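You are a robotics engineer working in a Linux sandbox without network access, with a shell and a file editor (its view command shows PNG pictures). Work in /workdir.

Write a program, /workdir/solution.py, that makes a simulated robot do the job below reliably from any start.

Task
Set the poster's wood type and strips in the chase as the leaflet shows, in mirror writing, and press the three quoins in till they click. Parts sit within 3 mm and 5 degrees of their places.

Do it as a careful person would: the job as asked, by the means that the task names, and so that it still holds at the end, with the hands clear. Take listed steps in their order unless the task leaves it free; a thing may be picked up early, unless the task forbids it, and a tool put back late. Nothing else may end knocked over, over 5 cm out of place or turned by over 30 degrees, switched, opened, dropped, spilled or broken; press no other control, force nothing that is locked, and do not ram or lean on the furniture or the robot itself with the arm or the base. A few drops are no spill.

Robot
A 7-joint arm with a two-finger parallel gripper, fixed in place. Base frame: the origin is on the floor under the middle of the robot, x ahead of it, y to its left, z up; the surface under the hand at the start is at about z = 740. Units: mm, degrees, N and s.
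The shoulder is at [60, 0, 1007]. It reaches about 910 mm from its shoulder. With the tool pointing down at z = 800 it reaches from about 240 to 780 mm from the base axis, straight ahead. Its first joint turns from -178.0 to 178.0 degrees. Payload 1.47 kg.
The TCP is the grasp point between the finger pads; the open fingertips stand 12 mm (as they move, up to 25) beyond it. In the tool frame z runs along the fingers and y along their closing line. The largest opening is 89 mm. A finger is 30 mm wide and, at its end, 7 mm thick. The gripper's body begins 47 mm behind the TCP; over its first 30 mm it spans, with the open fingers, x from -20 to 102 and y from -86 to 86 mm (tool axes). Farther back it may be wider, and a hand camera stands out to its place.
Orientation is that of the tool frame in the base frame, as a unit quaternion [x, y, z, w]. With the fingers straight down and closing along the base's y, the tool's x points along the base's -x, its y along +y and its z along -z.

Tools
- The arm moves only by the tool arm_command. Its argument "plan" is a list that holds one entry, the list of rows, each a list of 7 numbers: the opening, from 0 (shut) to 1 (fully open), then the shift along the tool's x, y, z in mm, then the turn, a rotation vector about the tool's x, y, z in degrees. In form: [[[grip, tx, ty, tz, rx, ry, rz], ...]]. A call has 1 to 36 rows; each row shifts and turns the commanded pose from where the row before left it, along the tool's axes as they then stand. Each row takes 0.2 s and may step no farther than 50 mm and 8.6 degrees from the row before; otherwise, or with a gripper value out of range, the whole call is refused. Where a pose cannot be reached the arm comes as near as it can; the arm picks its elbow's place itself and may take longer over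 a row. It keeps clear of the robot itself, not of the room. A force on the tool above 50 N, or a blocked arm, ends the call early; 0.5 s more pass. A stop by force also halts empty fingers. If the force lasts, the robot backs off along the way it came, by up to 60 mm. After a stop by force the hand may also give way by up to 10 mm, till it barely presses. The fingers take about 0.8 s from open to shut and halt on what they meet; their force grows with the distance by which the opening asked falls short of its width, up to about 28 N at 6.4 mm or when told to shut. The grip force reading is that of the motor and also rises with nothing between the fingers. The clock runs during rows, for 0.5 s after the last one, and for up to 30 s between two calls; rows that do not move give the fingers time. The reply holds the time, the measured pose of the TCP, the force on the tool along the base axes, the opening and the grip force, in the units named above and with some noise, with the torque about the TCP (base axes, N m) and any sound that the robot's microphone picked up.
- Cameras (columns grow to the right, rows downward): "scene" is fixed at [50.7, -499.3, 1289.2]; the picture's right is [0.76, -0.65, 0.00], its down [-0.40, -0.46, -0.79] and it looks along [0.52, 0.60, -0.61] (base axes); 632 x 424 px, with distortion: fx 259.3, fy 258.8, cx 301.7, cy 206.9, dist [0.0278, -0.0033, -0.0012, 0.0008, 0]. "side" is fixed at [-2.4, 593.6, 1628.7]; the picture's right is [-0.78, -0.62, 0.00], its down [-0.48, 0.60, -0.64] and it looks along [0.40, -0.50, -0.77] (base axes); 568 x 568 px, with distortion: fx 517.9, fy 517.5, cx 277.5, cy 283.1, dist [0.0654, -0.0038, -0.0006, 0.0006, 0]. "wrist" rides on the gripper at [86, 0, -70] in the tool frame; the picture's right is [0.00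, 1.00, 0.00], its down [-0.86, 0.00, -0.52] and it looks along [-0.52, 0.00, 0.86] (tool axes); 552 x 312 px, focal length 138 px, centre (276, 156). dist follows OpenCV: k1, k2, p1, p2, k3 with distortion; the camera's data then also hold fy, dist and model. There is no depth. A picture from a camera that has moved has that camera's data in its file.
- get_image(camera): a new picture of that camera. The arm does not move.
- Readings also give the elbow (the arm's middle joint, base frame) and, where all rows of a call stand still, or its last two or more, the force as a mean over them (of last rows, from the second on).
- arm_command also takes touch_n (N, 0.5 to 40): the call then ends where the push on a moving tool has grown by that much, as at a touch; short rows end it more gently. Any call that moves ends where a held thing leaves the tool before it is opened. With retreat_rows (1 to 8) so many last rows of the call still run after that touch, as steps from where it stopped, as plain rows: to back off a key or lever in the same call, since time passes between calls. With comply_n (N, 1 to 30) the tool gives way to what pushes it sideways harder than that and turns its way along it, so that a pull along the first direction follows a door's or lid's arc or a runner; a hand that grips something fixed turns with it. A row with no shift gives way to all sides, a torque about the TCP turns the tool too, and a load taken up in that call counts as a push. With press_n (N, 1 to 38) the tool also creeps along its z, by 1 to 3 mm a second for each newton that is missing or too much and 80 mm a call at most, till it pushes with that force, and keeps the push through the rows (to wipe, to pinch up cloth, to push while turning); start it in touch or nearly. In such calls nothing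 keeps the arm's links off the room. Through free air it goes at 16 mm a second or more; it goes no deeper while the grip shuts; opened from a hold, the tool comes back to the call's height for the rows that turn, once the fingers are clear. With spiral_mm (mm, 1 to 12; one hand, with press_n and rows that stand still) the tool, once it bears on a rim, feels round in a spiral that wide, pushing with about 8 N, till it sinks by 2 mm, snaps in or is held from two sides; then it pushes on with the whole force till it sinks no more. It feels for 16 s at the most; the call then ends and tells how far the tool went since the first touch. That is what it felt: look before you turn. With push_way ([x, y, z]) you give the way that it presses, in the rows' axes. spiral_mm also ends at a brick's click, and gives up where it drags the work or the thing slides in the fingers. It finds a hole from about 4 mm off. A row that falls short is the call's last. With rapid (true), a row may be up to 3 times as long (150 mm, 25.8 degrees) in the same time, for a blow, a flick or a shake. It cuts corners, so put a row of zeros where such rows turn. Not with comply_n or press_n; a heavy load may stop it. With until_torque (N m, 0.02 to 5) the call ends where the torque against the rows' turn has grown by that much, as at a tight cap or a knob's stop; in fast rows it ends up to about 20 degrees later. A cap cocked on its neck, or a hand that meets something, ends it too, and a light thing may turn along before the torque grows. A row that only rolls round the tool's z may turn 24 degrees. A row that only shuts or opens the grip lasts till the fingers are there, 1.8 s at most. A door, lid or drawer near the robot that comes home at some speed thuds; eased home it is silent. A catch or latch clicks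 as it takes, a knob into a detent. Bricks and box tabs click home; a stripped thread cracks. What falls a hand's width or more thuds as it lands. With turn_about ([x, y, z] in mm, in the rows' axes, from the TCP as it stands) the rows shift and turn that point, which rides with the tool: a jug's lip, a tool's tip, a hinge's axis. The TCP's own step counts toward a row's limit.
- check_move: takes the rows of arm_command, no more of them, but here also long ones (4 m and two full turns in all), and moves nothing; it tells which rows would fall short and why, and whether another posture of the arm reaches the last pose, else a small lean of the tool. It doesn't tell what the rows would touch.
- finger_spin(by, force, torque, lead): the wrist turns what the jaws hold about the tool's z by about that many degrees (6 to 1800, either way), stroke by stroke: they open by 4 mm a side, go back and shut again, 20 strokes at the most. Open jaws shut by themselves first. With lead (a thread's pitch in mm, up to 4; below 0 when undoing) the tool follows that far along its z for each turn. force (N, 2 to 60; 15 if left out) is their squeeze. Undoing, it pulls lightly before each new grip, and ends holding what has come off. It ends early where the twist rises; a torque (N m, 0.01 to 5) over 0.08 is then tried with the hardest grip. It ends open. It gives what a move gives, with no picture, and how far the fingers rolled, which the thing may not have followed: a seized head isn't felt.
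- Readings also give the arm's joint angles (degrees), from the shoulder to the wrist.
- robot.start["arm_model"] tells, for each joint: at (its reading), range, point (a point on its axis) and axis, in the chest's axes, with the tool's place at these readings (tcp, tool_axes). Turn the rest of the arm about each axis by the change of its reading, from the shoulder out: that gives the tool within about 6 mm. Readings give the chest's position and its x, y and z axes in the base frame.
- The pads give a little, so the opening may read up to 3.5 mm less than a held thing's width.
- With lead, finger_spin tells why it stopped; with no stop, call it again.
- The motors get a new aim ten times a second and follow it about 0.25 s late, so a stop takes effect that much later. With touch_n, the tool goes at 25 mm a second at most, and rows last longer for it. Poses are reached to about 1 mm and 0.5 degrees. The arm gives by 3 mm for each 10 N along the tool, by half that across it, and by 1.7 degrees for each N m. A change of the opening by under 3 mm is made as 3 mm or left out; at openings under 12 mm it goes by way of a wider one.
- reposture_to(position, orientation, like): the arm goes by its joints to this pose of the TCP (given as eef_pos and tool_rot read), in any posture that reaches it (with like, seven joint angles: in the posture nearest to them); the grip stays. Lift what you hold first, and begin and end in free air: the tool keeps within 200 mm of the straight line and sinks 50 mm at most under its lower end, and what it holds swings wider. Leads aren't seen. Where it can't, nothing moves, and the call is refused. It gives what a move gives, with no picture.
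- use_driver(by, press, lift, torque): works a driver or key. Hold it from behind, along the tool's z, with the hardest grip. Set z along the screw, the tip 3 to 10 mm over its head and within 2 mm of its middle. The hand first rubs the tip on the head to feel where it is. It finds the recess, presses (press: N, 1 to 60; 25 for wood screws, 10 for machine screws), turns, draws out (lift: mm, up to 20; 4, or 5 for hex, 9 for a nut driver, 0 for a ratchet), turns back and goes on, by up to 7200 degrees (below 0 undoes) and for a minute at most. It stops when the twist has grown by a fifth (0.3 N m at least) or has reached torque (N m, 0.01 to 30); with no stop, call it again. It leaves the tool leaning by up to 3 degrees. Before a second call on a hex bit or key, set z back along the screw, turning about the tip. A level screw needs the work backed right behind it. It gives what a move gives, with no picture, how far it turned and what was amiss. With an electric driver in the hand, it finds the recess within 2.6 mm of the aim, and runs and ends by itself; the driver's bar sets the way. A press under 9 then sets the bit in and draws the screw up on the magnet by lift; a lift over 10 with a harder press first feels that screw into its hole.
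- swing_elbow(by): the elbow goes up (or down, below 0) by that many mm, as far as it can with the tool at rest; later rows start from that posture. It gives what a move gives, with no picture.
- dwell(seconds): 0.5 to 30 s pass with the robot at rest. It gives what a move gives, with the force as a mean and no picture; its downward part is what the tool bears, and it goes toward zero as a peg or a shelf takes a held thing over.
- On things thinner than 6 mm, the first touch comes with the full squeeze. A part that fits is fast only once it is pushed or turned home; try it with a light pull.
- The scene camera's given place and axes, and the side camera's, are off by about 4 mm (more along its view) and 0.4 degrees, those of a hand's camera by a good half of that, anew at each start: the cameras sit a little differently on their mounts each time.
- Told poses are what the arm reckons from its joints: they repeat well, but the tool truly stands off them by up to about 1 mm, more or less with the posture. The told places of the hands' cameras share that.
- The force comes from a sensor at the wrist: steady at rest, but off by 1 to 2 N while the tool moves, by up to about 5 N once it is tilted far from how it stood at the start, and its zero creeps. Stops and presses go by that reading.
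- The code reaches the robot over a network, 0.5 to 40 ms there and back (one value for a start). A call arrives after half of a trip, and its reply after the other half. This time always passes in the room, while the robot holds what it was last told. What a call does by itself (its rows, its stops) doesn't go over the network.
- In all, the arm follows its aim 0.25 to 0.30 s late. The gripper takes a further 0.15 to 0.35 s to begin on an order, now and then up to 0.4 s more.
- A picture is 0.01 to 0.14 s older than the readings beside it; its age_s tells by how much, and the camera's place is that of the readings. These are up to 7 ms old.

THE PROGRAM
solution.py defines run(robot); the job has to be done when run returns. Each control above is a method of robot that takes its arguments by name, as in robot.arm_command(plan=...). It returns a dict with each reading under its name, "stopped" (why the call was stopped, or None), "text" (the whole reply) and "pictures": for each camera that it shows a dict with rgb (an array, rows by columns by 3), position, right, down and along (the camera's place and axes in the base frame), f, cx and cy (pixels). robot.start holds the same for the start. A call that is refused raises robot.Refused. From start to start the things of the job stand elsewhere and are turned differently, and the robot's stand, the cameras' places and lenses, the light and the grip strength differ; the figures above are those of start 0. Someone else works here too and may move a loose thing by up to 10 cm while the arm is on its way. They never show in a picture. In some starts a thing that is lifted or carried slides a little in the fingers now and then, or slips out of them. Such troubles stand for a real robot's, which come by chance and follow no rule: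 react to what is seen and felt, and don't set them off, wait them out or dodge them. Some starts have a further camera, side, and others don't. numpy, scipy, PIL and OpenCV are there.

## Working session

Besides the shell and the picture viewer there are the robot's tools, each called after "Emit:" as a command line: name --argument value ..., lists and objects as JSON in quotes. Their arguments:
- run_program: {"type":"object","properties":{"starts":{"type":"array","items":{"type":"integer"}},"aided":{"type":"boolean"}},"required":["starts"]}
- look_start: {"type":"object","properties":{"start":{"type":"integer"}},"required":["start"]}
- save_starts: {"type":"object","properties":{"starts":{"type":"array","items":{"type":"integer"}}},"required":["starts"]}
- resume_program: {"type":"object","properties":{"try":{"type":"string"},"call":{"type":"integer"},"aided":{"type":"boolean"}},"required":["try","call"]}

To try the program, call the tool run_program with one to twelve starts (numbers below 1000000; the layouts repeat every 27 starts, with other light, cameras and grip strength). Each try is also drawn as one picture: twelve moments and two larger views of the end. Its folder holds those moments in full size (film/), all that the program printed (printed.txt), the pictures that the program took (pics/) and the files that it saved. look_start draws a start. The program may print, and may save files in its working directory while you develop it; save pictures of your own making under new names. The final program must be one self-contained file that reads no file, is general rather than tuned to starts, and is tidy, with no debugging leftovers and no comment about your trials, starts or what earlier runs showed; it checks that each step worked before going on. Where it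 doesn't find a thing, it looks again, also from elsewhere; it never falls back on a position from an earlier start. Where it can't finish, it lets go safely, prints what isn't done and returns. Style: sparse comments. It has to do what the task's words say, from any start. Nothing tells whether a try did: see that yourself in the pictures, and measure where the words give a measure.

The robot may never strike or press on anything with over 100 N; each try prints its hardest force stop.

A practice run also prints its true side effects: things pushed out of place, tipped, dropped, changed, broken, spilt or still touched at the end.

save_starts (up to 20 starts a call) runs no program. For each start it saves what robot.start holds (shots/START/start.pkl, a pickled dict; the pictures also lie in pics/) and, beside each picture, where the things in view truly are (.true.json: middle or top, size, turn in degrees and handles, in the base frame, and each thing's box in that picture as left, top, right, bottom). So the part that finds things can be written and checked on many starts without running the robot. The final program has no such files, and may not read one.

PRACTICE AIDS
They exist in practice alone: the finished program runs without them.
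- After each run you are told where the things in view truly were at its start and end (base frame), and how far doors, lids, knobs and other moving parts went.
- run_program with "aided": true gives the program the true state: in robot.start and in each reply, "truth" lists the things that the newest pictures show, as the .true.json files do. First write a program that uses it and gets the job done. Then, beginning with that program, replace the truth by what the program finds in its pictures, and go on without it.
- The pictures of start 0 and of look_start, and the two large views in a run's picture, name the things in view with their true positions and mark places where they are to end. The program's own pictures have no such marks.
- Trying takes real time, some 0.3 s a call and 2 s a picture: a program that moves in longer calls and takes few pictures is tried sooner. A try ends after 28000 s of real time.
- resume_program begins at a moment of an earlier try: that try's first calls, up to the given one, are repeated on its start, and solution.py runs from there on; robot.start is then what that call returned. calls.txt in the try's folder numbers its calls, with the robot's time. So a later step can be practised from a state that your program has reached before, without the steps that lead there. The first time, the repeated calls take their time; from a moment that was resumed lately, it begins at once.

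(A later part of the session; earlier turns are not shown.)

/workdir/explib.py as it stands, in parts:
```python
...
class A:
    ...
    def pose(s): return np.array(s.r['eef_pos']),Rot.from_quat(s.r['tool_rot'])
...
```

View /workdir/v/a.png

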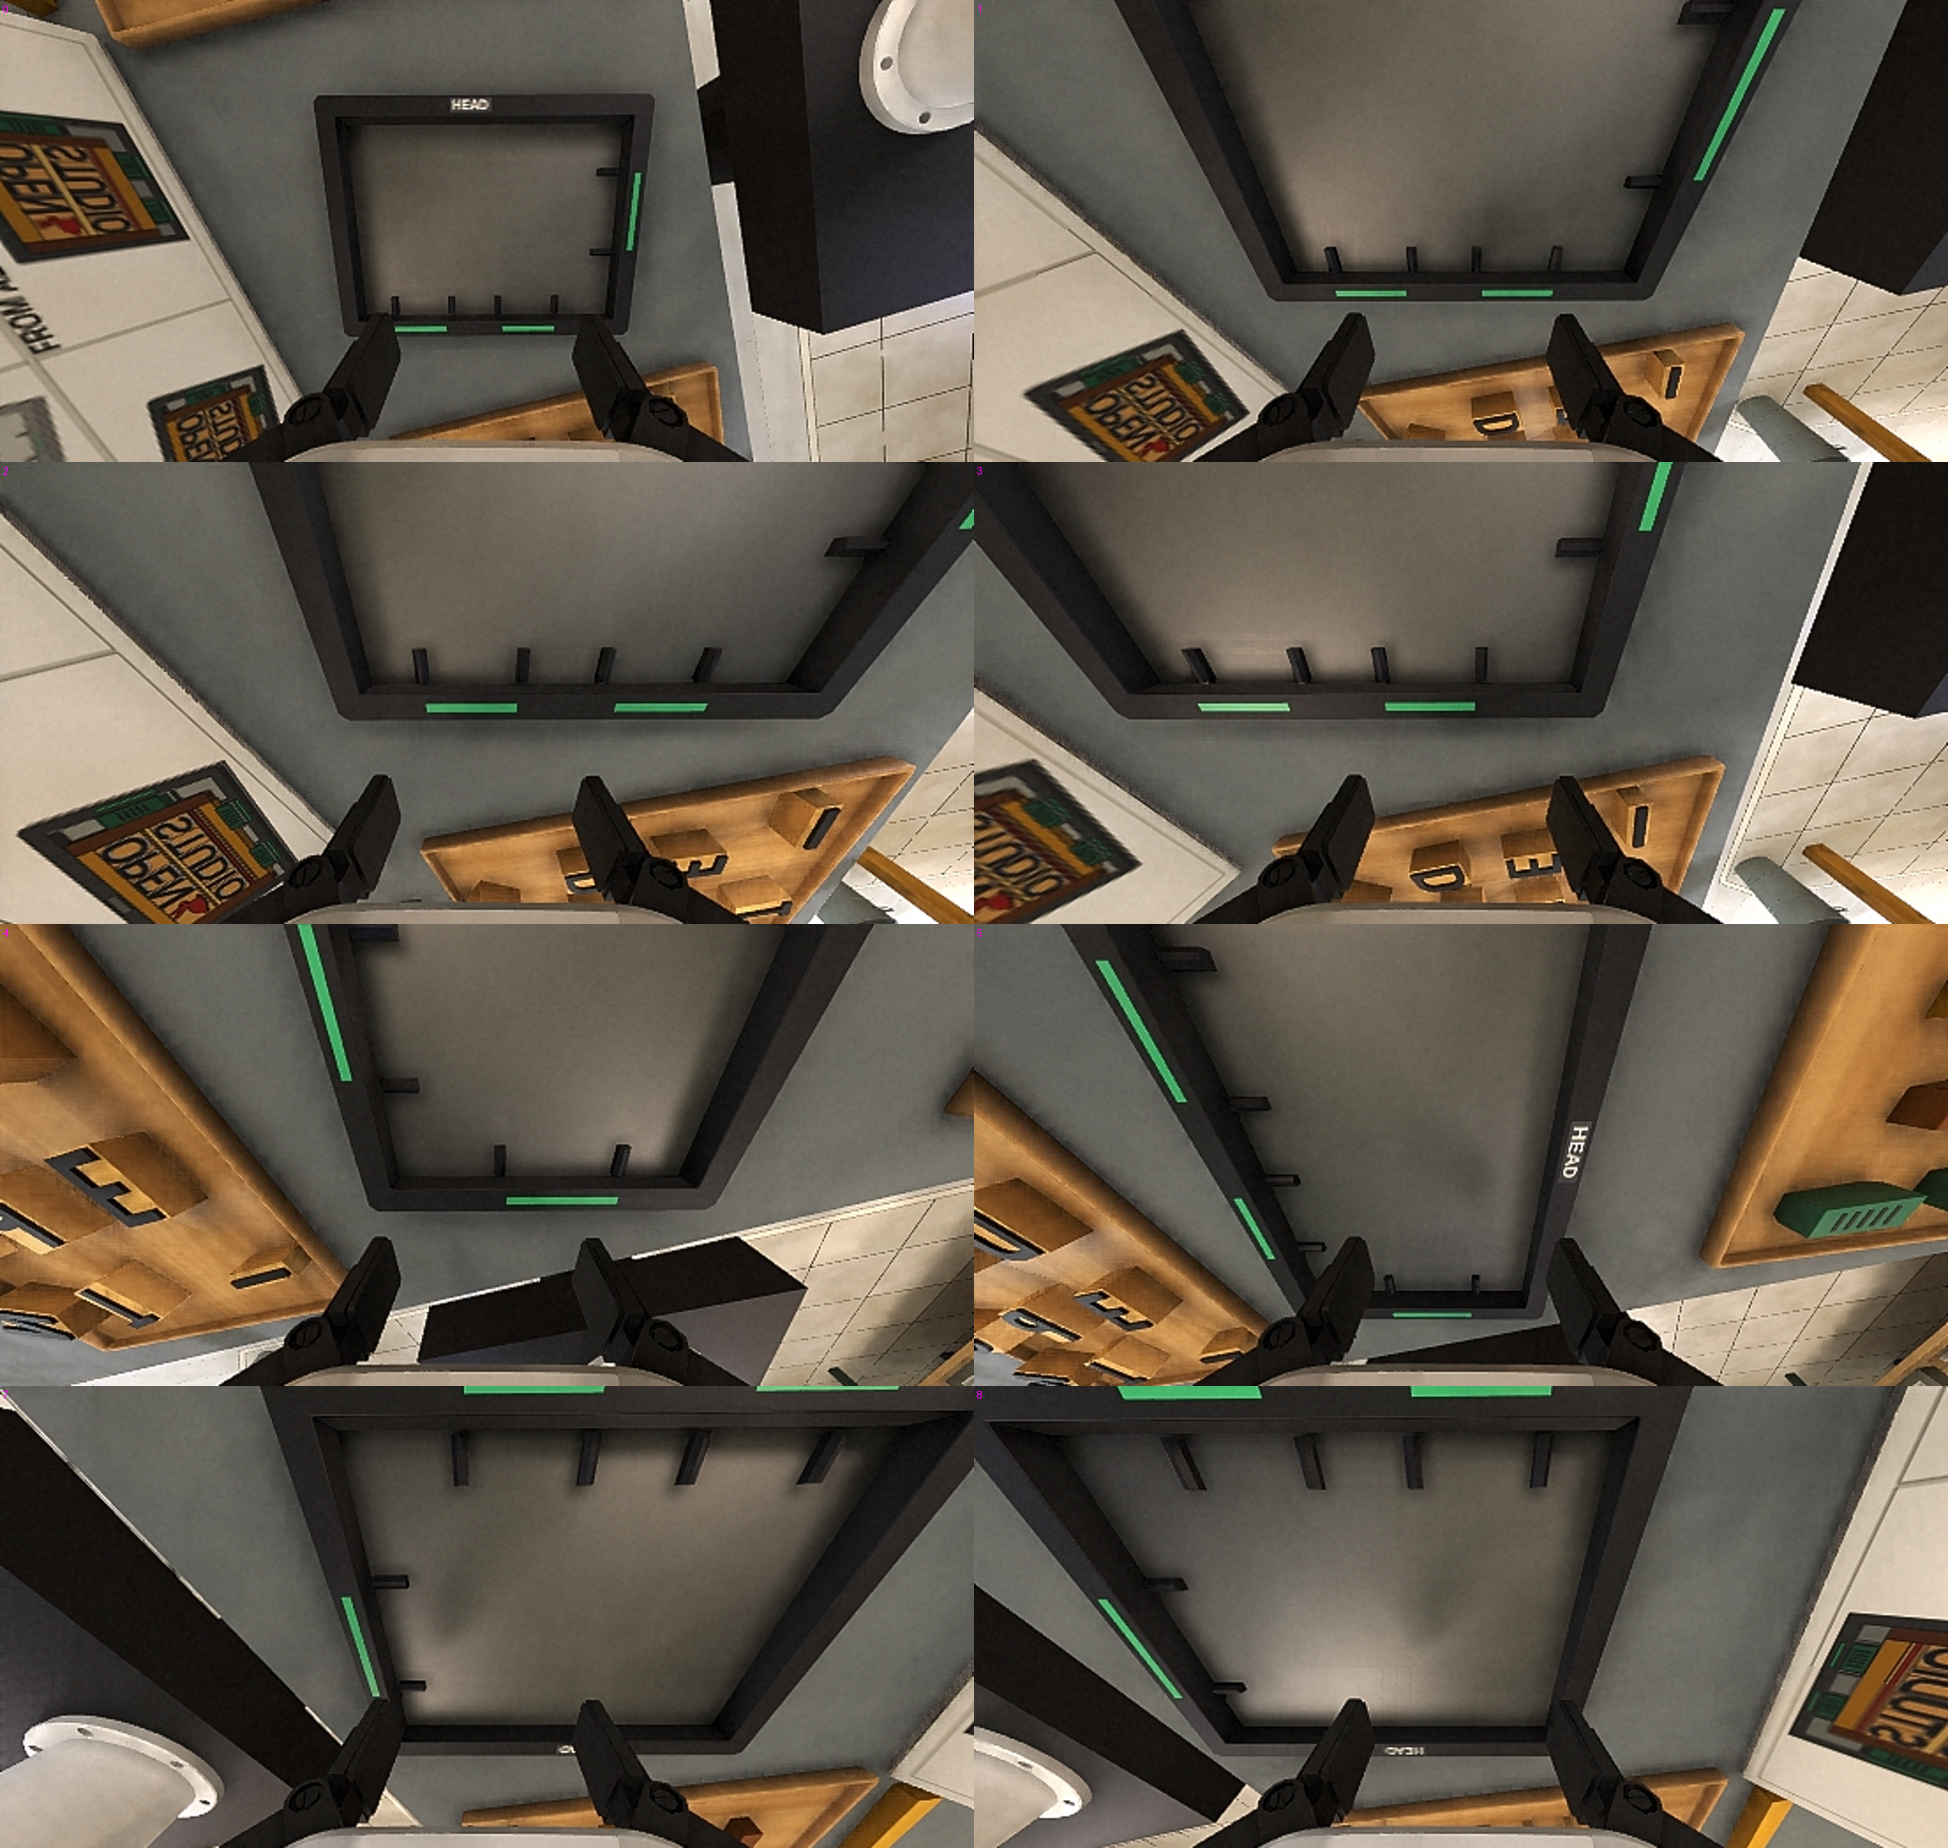

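View /workdir/v/b.png

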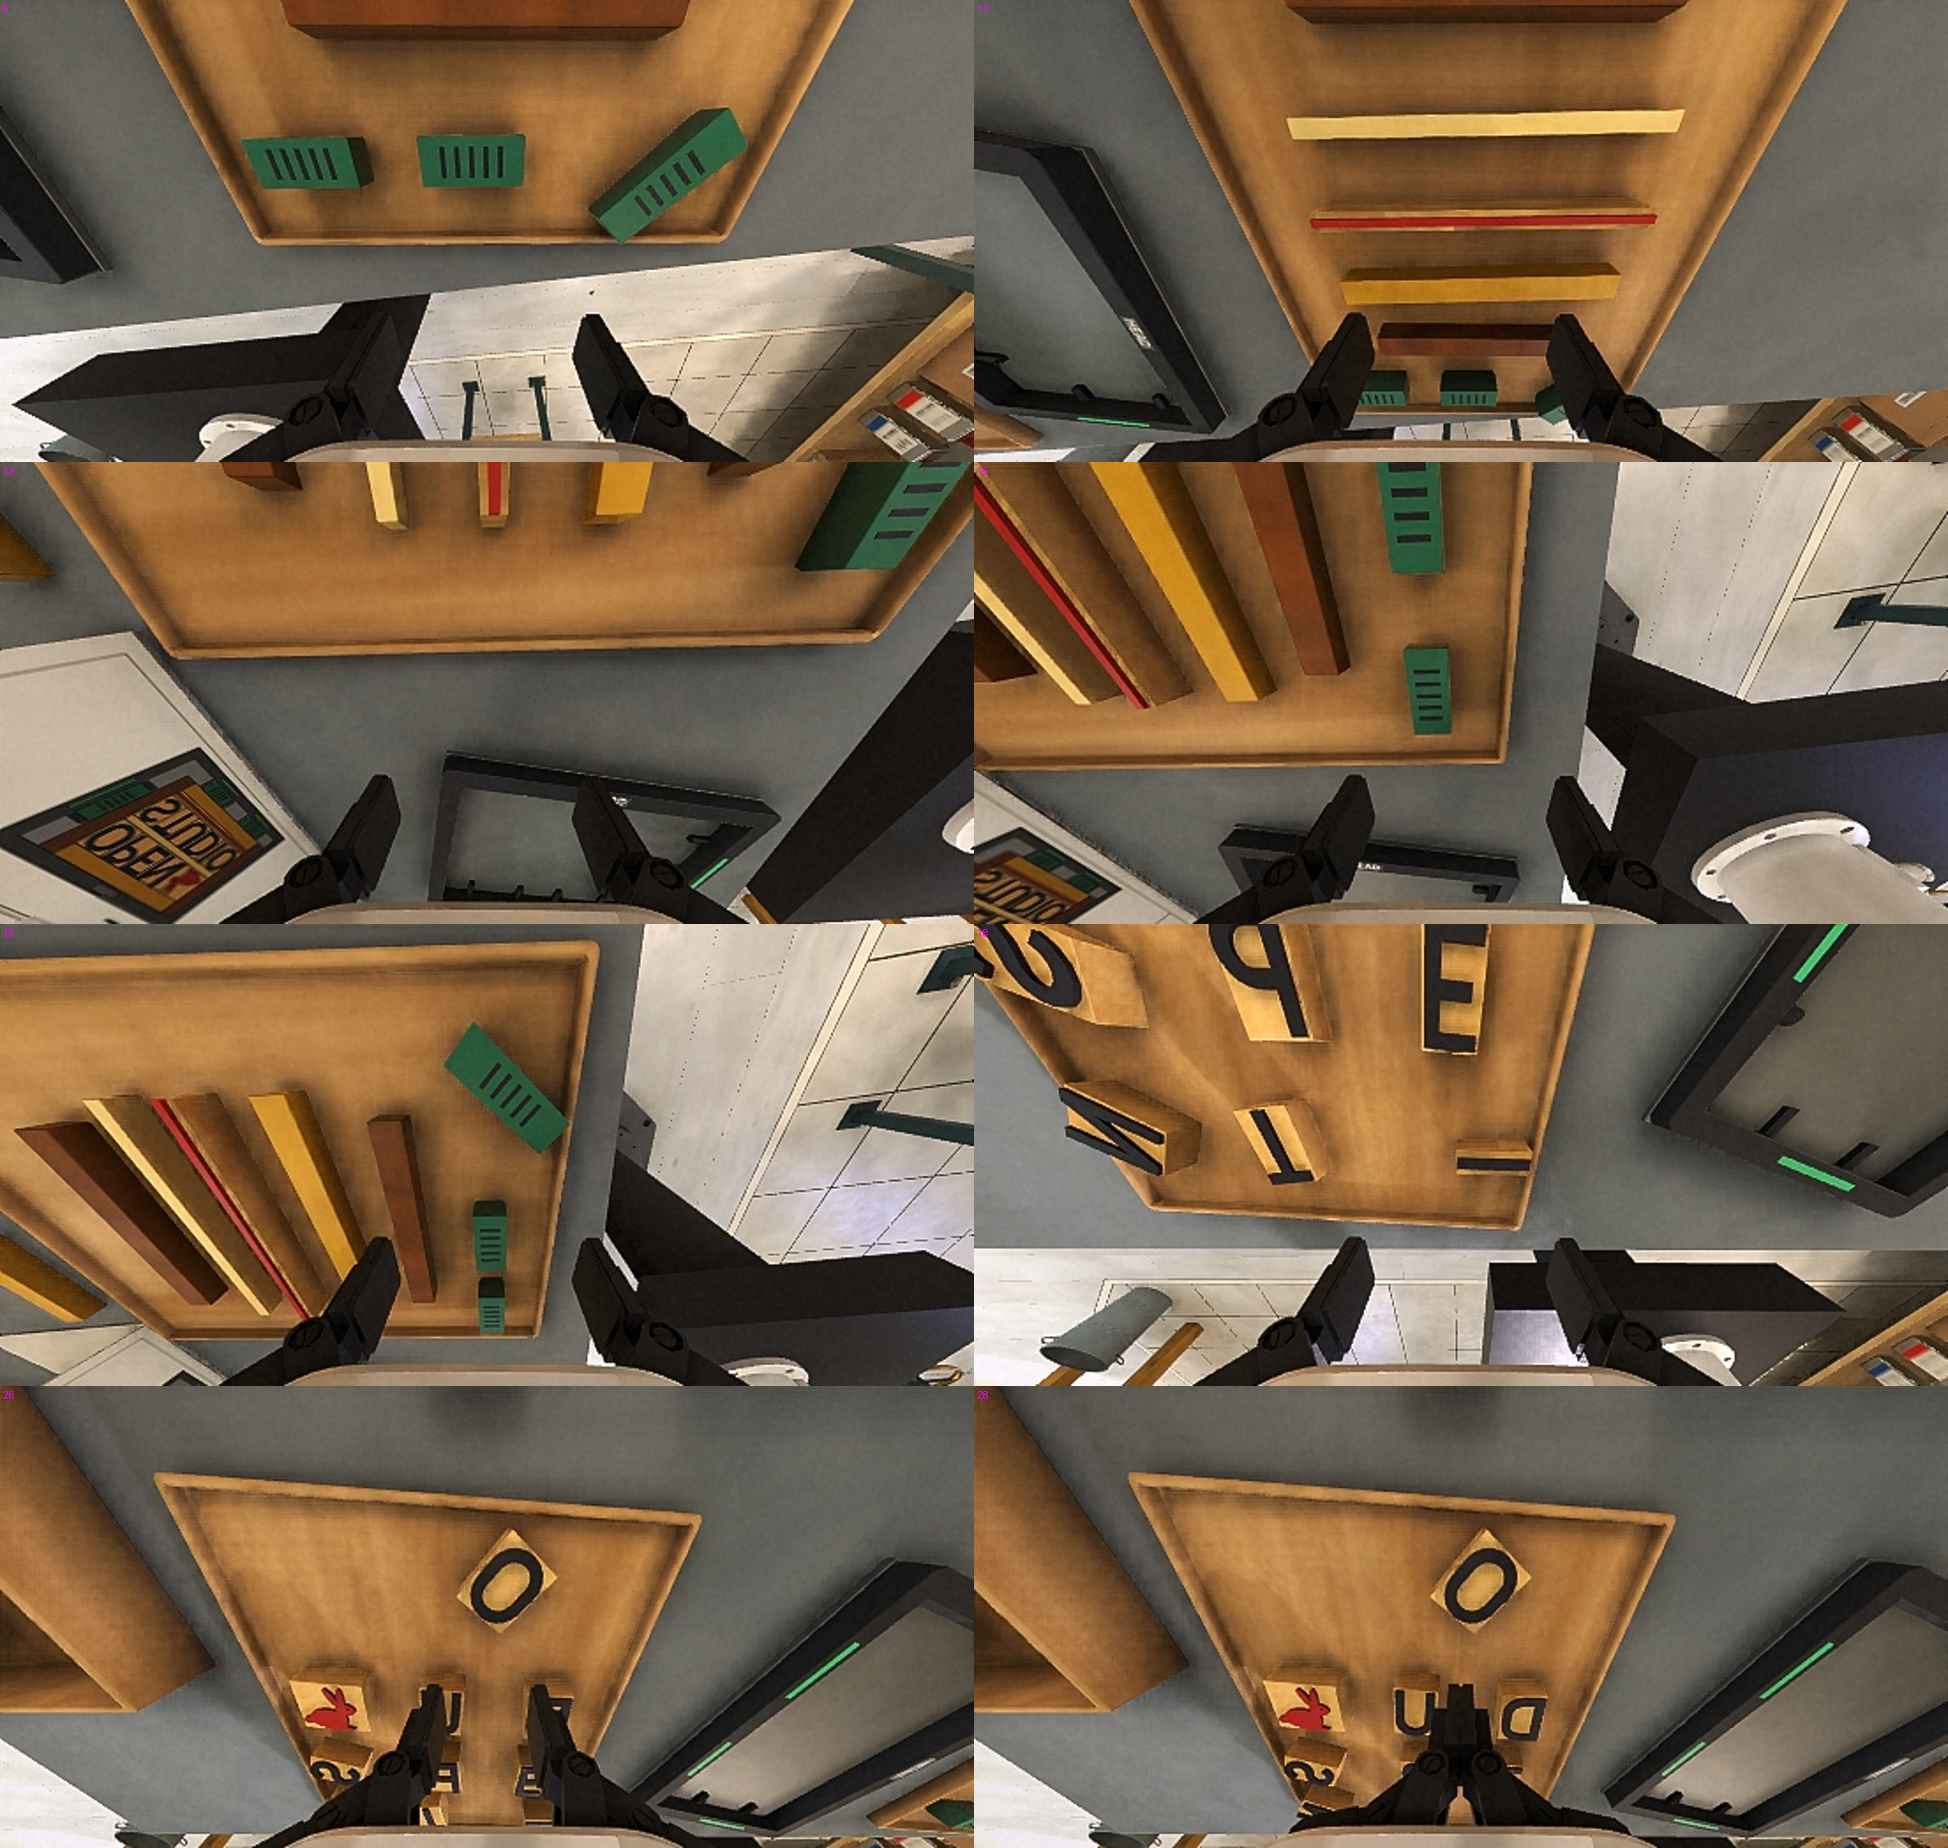

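```bash
cd /workdir; cat > meas.py <<'E'
import pickle,cv2,numpy as np
from scipy.spatial.transform import Rotation as Rot
from scipy.optimize import least_squares
from scipy.ndimage import map_coordinates, gaussian_filter
from PIL import Image
def camof(p,cal):
    B=np.stack([p['right'],p['down'],p['along']],1); B=Rot.from_matrix(B).as_matrix()
    return np.array(p['position'])+B@cal[:3], B@Rot.from_rotvec(cal[3:6],degrees=True).as_matrix(), p['f']*(1+(cal[6] if len(cal)>6 else 0))
def pr(p,cal,P):
    c,B,f=camof(p,cal); d=(np.asarray(P,float)-c)@B
    return np.stack([f*d[...,0]/d[...,2]+p['cx']-.5,f*d[...,1]/d[...,2]+p['cy']-.5],-1)
def back(p,cal,uv,z):
    c,B,f=camof(p,cal); uv=np.asarray(uv,float)
    r=np.stack([(uv[...,0]-p['cx']+.5)/f,(uv[...,1]-p['cy']+.5)/f,np.ones(uv.shape[:-1])],-1)@B.T
    return c+r*((z-c[2])/r[...,2:])
def W(pose,L):
    a=np.radians(pose[2]); L=np.asarray(L,float)
    return np.stack([pose[0]+np.cos(a)*L[...,0]-np.sin(a)*L[...,1],pose[1]+np.sin(a)*L[...,0]+np.cos(a)*L[...,1],L[...,2]],-1)
def ortho(p,cal,pose,z,box,s,interp=cv2.INTER_CUBIC):
    X,Y=np.meshgrid(np.arange(box[0],box[1],1/s)+.5/s,np.arange(box[3],box[2],-1/s)-.5/s)
    uv=pr(p,cal,W(pose,np.stack([X,Y,X*0+z],-1))).astype(np.float32)
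    return cv2.remap(p['rgb'],uv[...,0],uv[...,1],interp)
def rectedges(cx,cy,w,h,z,n=12):
    c=np.array([[cx-w/2,cy-h/2,z],[cx+w/2,cy-h/2,z],[cx+w/2,cy+h/2,z],[cx-w/2,cy+h/2,z]])
    return [(c[i],c[(i+1)%4]) for i in range(4)]
def find(img,a,b,rng,n,sign=-1):
    t=np.linspace(.15,.85,n)[:,None]; q=a+(b-a)*t; d=(b-a)/np.linalg.norm(b-a); nr=np.array([-d[1],d[0]])
    s=np.arange(-rng,rng+.01,.25); g=q[:,None]+s[None,:,None]*nr
    v=map_coordinates(img,[g[...,1],g[...,0]],order=3,mode='nearest',prefilter=True)
    dv=np.gradient(v,axis=1); dv=np.abs(dv) if sign==0 else dv*sign
    k=dv.argmax(1); ok=(k>0)&(k<len(s)-1)&(q[:,0]>3)&(q[:,0]<548)&(q[:,1]>3)&(q[:,1]<172)
    k=np.clip(k,1,len(s)-2); i=np.arange(n); y0,y1,y2=dv[i,k-1],dv[i,k],dv[i,k+1]
    off=s[k]+.25*.5*(y0-y2)/np.minimum(y0-2*y1+y2,-1e-9)
    return (q+off[:,None]*nr)[ok&(y1>1.0)]
def fit(pics,imgs,model,x0,calof,rngs=(5,3,2,2),sign=-1,prior=None,n=6):
    x=np.array(x0,float)
    for rng in rngs:
        obs=[]
        for i,(p,img) in enumerate(zip(pics,imgs)):
            for j,(A,B) in enumerate(model(x)):
                c,Bm,f=camof(p,calof(x))
                if min((A-c)@Bm[:,2],(B-c)@Bm[:,2])<20: continue
                a,b=pr(p,calof(x),np.array([A,B])); q=find(img[j] if isinstance(img,list) else img,a,b,rng,n,sign)
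                if len(q): obs.append((i,j,q))
        def res(x):
            M=np.array(model(x)); cal=calof(x); U=[pr(p,cal,M) for p in pics]; r=[]
            for i,j,q in obs:
                a,b=U[i][j]; d=(b-a)/np.linalg.norm(b-a); r.append((q-a)@np.array([-d[1],d[0]]))
            if prior: r.append(prior(x))
            return np.concatenate(r)
        r=least_squares(res,x,loss='soft_l1',f_scale=.2); x=r.x
    return x,np.median(np.abs(r.fun)),len(r.fun)
E
cat > m1.py <<'E'
from meas import *
np.set_printoptions(precision=2,suppress=True,linewidth=200)
pics=pickle.load(open('runs/005_start0/p.pkl','rb'))[:9]
im=ortho(pics[0],np.zeros(6),(433,14,161),761,(-140,140,-110,110),5); Image.fromarray(im).save('v/a.png')
for p in pics[:3]:
    m=(p['rgb'][...,1].astype(int)-p['rgb'][...,0]>50).astype(np.uint8)
    n,l,st,c=cv2.connectedComponentsWithStats(m)
    for k in range(1,n):
        if st[k,4]>20:
            P=back(p,np.zeros(6),np.argwhere(l==k)[:,::-1],761)[:,:2]-[433,14]; a=np.radians(161); L=P@np.array([[np.cos(a),-np.sin(a)],[np.sin(a),np.cos(a)]]); print(L.min(0),L.max(0))
E
python3 m1.py
```

```text
[107.66 -17.07] [111.73  38.55]
[-76.87 -84.05] [-35.9  -80.79]
[ 12.42 -84.36] [ 53.51 -81.11]
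[106.41 -19.18] [110.6   35.88]
[-74.9  -85.52] [-34.4  -82.91]
[ 12.09 -85.49] [ 53.47 -82.88]
[103.83 -21.27] [107.59 -16.97]
[-77.73 -87.36] [-36.75 -83.76]
[  9.51 -87.24] [ 50.64 -83.66]
```

```bash
cd /workdir; cat > m1.py <<'E'
from meas import *
np.set_printoptions(precision=2,suppress=True,linewidth=200)
pics=pickle.load(open('runs/005_start0/p.pkl','rb'))[:9]
g=[ (p['rgb'][...,1].astype(float)) for p in pics]
# x: cal7, pose3, z, marks
def model(x):
    z=x[10]; ux,uy,ul,w,f1,f2,fy,fl=x[11:19]
    E=rectedges(ux,uy,w,ul,z)+rectedges(f1,fy,fl,w,z)+rectedges(f2,fy,fl,w,z)
    return [W(x[7:10],np.array(e)) for e in E]
x0=[0]*7+[433,14,161,761,110,10,56,4,-56,33,-82,41]
for fp in (100,0.01):
  pri=lambda x:np.r_[x[:3]*.05,x[3:6]*.3,x[6]*fp*100,(x[7]-433)*10,(x[8]-14)*10]
  for sign in (1,-1):
    x,e,n=fit(pics,g,model,x0,lambda x:x[:7],rngs=(4,4,3,2,2),sign=sign,prior=pri); print(sign,x[:7],x[7:11],x[11:],e,n)
E
python3 m1.py
```

```text
1 [ 1.57 -5.78  2.86 -1.38 -1.05  0.3   0.  ] [433.    14.   160.6  760.03] [108.1    9.24  55.21   1.13 -56.74  31.21 -80.59  38.41] 0.3351566230339524 258
-1 [ 0.79  1.17 -7.54 -0.12 -0.3   0.13 -0.  ] [433.    14.   160.99 762.13] [113.95  10.54  58.53   4.25 -57.73  34.47 -85.79  44.29] 0.13370155883746748 373
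1 [  0.87 -13.6    7.06  -2.02  -0.46   0.35   0.06] [433.    14.   160.78 742.78] [111.19  11.48  56.84   1.5  -56.79  32.68 -82.83  39.45] 0.24795223275695052 271
-1 [ 0.83  1.77 -7.65 -0.03 -0.32  0.15 -0.01] [433.    14.   160.96 763.02] [113.95  10.53  58.55   4.25 -57.68  34.51 -85.73  44.29] 0.1414457763985502 371
```

```bash
cd /workdir; cat > m2.py <<'E'
from meas import *
pics=pickle.load(open('runs/005_start0/p.pkl','rb'))
def enh(im): return (255*np.clip(im/110.,0,1)**.75).astype(np.uint8)
a=cv2.resize(enh(pics[7]['rgb'][:130,140:420]),None,fx=5,fy=5,interpolation=cv2.INTER_CUBIC)
b=cv2.resize(enh(pics[2]['rgb'][30:160,180:460]),None,fx=5,fy=5,interpolation=cv2.INTER_CUBIC)
Image.fromarray(np.vstack([a,b])).save('v/a.png')
E
python3 m2.py
```

```text
(no output)
```

View /workdir/v/a.png

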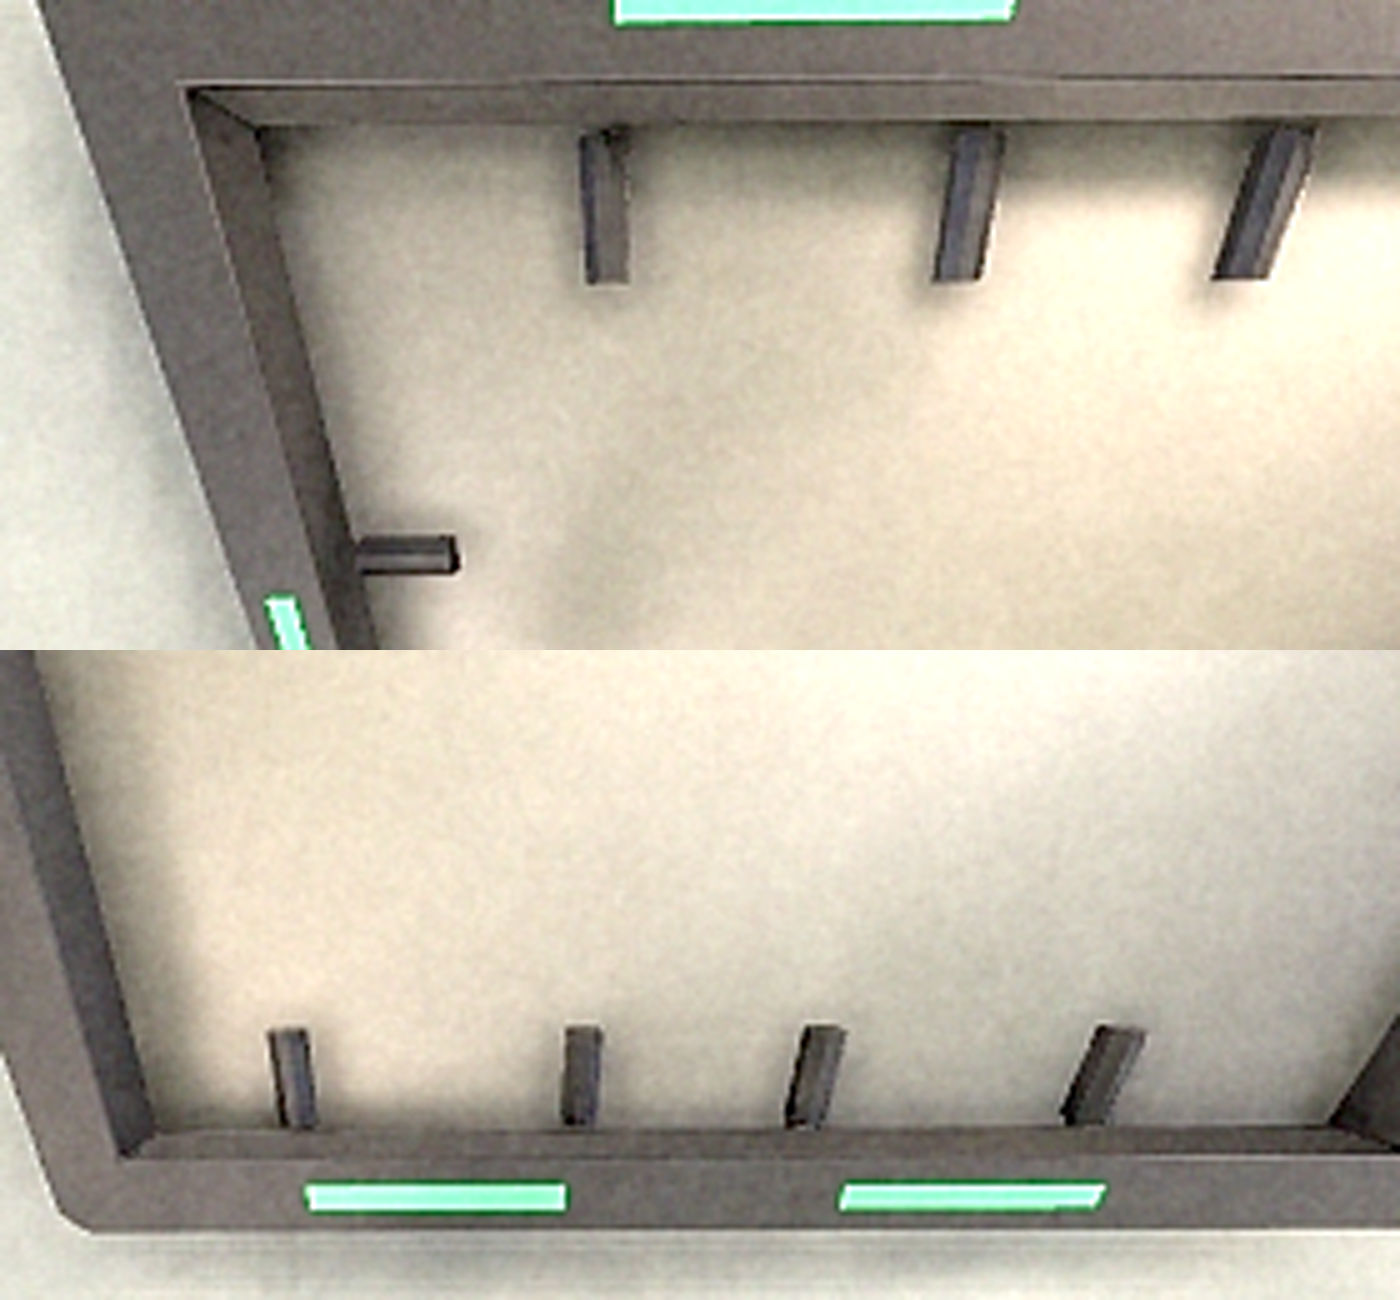

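```bash
cd /workdir; cat > m1.py <<'E'
from meas import *
np.set_printoptions(precision=2,suppress=True,linewidth=200)
ALL=pickle.load(open('runs/005_start0/p.pkl','rb')); pics=ALL[:9]
g=[ (p['rgb'][...,1].astype(float)) for p in pics]
lg=[40*np.log(gaussian_filter(x,.5)+15) for x in g]
def model(x):
    z=x[10]; ux,uy,ul,w,f1,f2,fy,fl=x[11:19]
    E=rectedges(ux,uy,w,ul,z)+rectedges(f1,fy,fl,w,z)+rectedges(f2,fy,fl,w,z)
    E+=[e[::-1] for e in rectedges(0,0,x[19],x[20],z)]
    E+=rectedges(x[21],x[22],x[23],x[24],x[25])
    return [W(x[7:10],np.array(e)) for e in E]
x0=[.8,1.2,-7.5,-.1,-.3,.1,0,433,14,161,762,114,10.5,58.5,4.2,-57.7,34.5,-85.8,44.3,245,185,0,0,217,157,744]
for fp in (100,.01):
    pri=lambda x:np.r_[x[:3]*.05,x[3:6]*.3,x[6]*fp*100,(x[10]-761)*10]
    x,e,n=fit(pics,g,model,x0,lambda x:x[:7],rngs=(4,4,3,2,2),sign=-1,prior=pri,n=8); print(x[:6],x[6]*100,x[7:11],x[11:19],x[19:],e,n)
    if fp==100: np.save('cal0.npy',x); X=x
x=X
out=[]
for i,box in ((2,(-120,100,-90,-45)),(3,(-120,100,-90,-45)),(7,(-120,100,-90,-45)),(8,(-120,100,-90,-45))):
    im=ortho(pics[i],x[:7],x[7:10],x[25],box,7); im=(255*np.clip(im/110.,0,1)**.75).astype(np.uint8)
    for u in range(-120,100,10): cv2.line(im,((u+120)*7,0),((u+120)*7,12),(255,0,0)); cv2.putText(im,str(u),((u+120)*7-10,24),0,.4,(255,0,0))
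    for v in range(-90,-45,5): cv2.line(im,(0,(-45-v)*7),(12,(-45-v)*7),(255,0,0)); cv2.putText(im,str(v),(14,(-45-v)*7+4),0,.4,(255,0,0))
    out.append(im)
Image.fromarray(np.vstack(out)).save('v/a.png')
E
python3 m1.py
```

```text
[ 0.75  0.54 -6.81 -0.17 -0.22  0.08] 0.0002758326595882476 [434.65  12.98 161.07 761.02] [115.91  10.18  58.61   4.29 -55.87  36.42 -86.24  44.27] [244.13 185.1   -0.05   0.1  217.78 157.53 745.28] 0.21434539358969143 763
[ 0.73  0.45 -7.41 -0.23 -0.21  0.07] 0.5367337499913133 [434.69  13.07 161.09 761.01] [115.9   10.29  58.62   4.26 -55.89  36.41 -86.21  44.29] [244.13 184.99  -0.05   0.17 217.64 157.49 745.34] 0.19010163879623787 764
```

View /workdir/v/a.png

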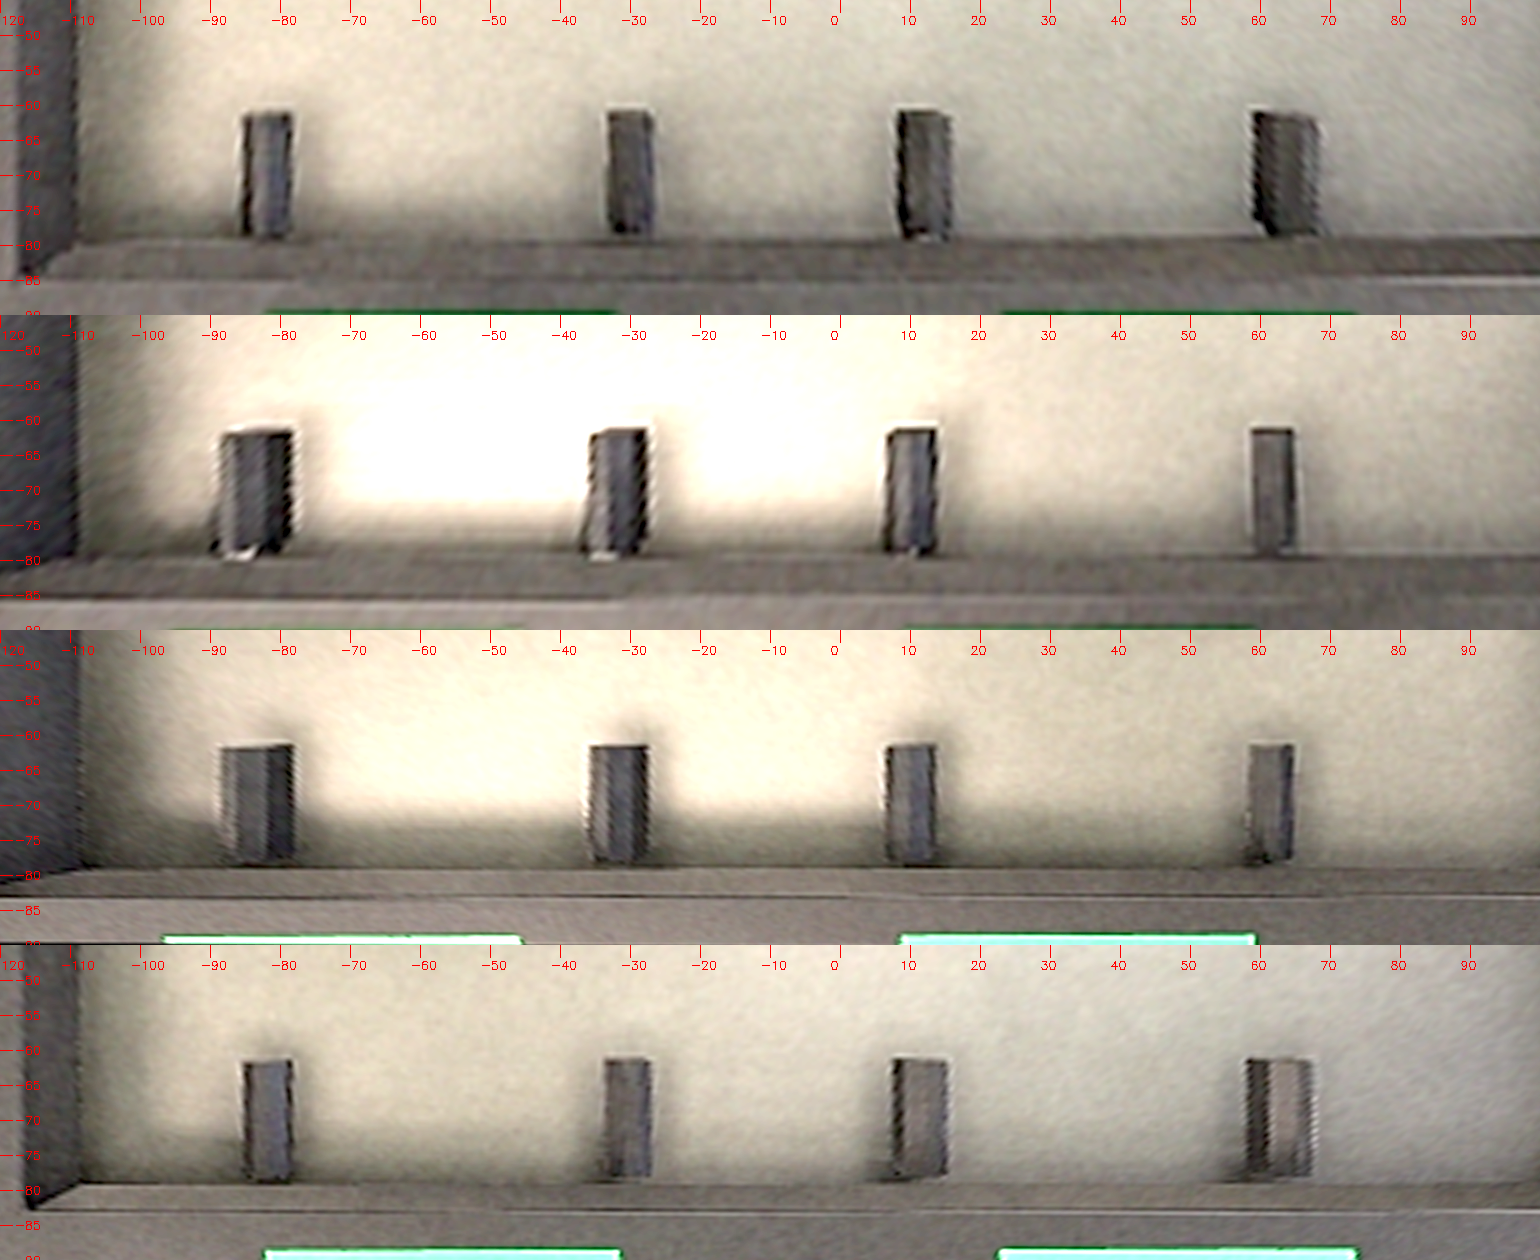

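```bash
cd /workdir; cat > m3.py <<'E'
from meas import *
np.set_printoptions(precision=2,suppress=True,linewidth=200)
ALL=pickle.load(open('runs/005_start0/p.pkl','rb')); cal=np.load('cal0.npy')[:7]
out=[]
for i,z in ((9,768),(16,768),(11,766),(15,766)):
    im=ortho(ALL[i],cal,(0,0,0),z,(270,570,-420,-190),3)
    for u in range(270,570,20): cv2.putText(im,str(u),((u-270)*3-10,12),0,.4,(0,0,255)); cv2.line(im,((u-270)*3,12),((u-270)*3,20),(0,0,255))
    for v in range(-420,-190,20): cv2.putText(im,str(v),(0,(-190-v)*3+4),0,.4,(0,0,255))
    out.append(im)
Image.fromarray(np.vstack([np.hstack(out[:2]),np.hstack(out[2:])])).save('v/a.png')
E
python3 m3.py
```

```text
(no output)
```

View /workdir/v/a.png

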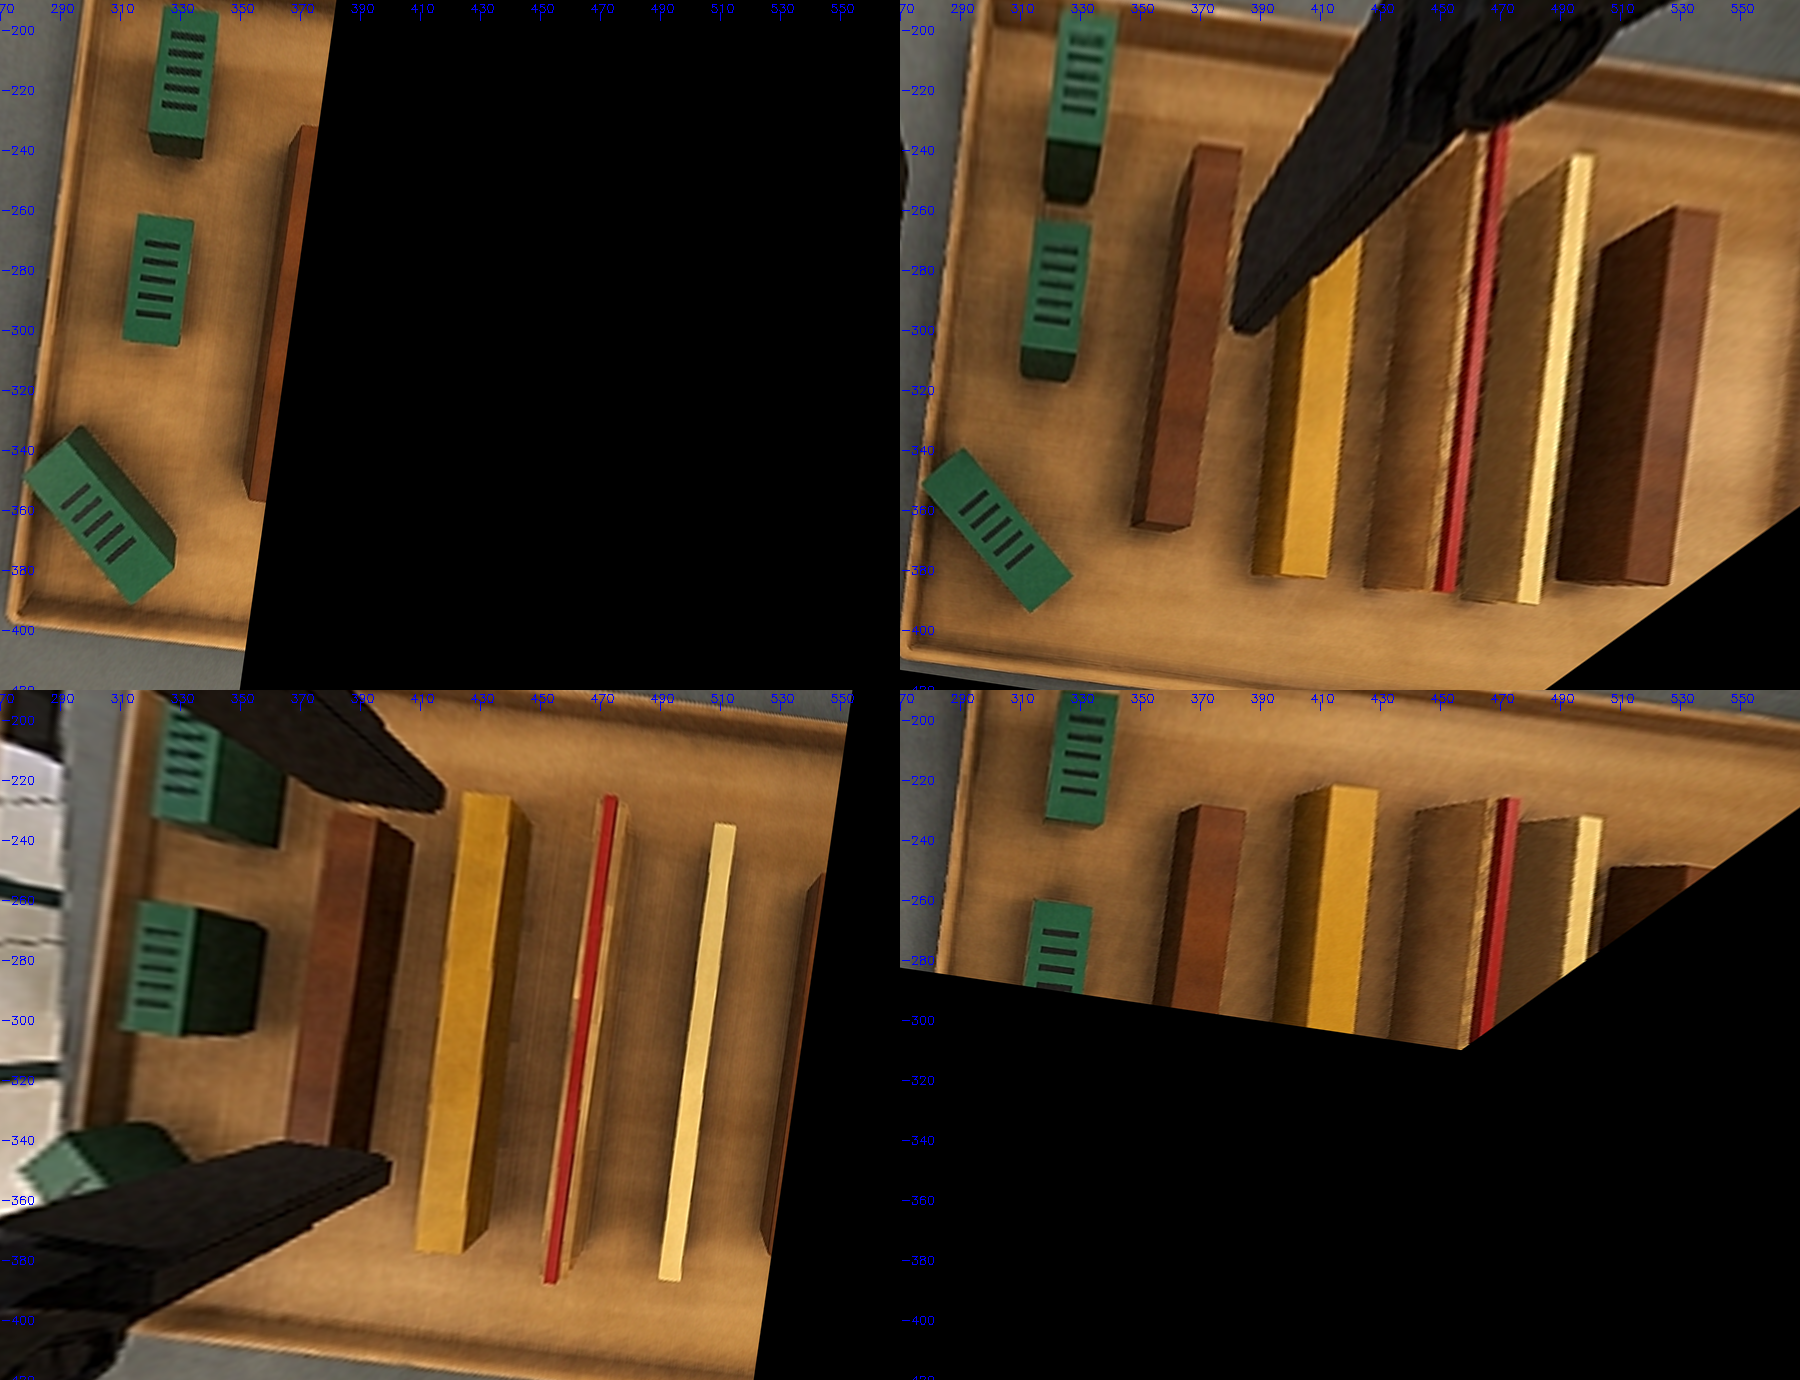

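```bash
cd /workdir; cat > m3.py <<'E'
from meas import *
np.set_printoptions(precision=2,suppress=True,linewidth=200)
ALL=pickle.load(open('runs/005_start0/p.pkl','rb')); cal=np.load('cal0.npy')[:7]
def box(x): return [W(x[:3],np.array(e)) for e in rectedges(0,0,x[3],x[4],x[5])]
def do(name,idx,x0,ch,rngs=(4,3,2,1.5)):
    pics=[ALL[i] for i in idx]; g=[p['rgb'].astype(float)@np.array(ch) for p in pics]
    x,e,n=fit(pics,g,box,x0,lambda x:cal,rngs=rngs,sign=-1,n=10); print(name,x,round(e,2),n)
do('q1',[9,10,15,16],[323,-283,82,43,19,768],[-1,1,0.])
do('q1',[9,10,15,16],[323,-283,82,43,19,768],[-1,1.5,0.])
do('q2',[9,10,15,16],[331,-214,84,43,19,768],[-1,1.5,0.])
do('q3',[9,10,16],[302,-366,-50,57,19,768],[-1,1.5,0.])
do('rule',[10,11,12,14,15,16],[464,-307,83,162,5,767],[0.6,-1,0.])
do('reglet',[11,12,14,15,16],[502,-310,83,162,8,760],[0,1,0.])
do('long',[10,11,14,15,16],[420,-300,84,162,17,760],[0,1,-1.])
do('dark',[10,11,14,15,16],[372,-294,82,137,17,760],[.7,-1,0.])
do('dark',[12,14],[545,-316,82,137,17,760],[.7,-1,0.])
o=[]
o.append(cv2.resize(ALL[13]['rgb'][0:70,190:390],None,fx=7,fy=7,interpolation=cv2.INTER_CUBIC))
o.append(cv2.resize(ALL[13]['rgb'][0:70,352:552],None,fx=7,fy=7,interpolation=cv2.INTER_CUBIC))
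o.append(cv2.resize(ALL[18]['rgb'][0:70,110:310],None,fx=7,fy=7,interpolation=cv2.INTER_CUBIC))
Image.fromarray(np.vstack(o)).save('v/a.png')
E
python3 m3.py
```

```text
q1 [ 322.31 -283.03   83.01   43.81   19.74  764.43] 0.14 116
q1 [ 322.17 -282.88   83.82   42.99   19.96  764.57] 0.22 109
q2 [ 331.18 -211.31   83.07   44.11   19.49  764.42] 0.27 114
q3 [ 302.03 -366.16  -49.57   57.81   19.53  765.33] 0.16 101
rule [ 463.7  -306.65   82.69  163.23    4.67  766.26] 0.23 91
reglet [ 502.43 -311.2    82.95  161.94    7.68  759.57] 0.18 139
long [ 419.86 -301.23   83.82  161.31   16.42  760.02] 0.28 135
dark [ 372.41 -295.33   81.19  135.84   17.21  760.38] 0.19 92
dark [ 545.21 -316.27   81.84  137.12   16.91  759.13] 0.13 66
```

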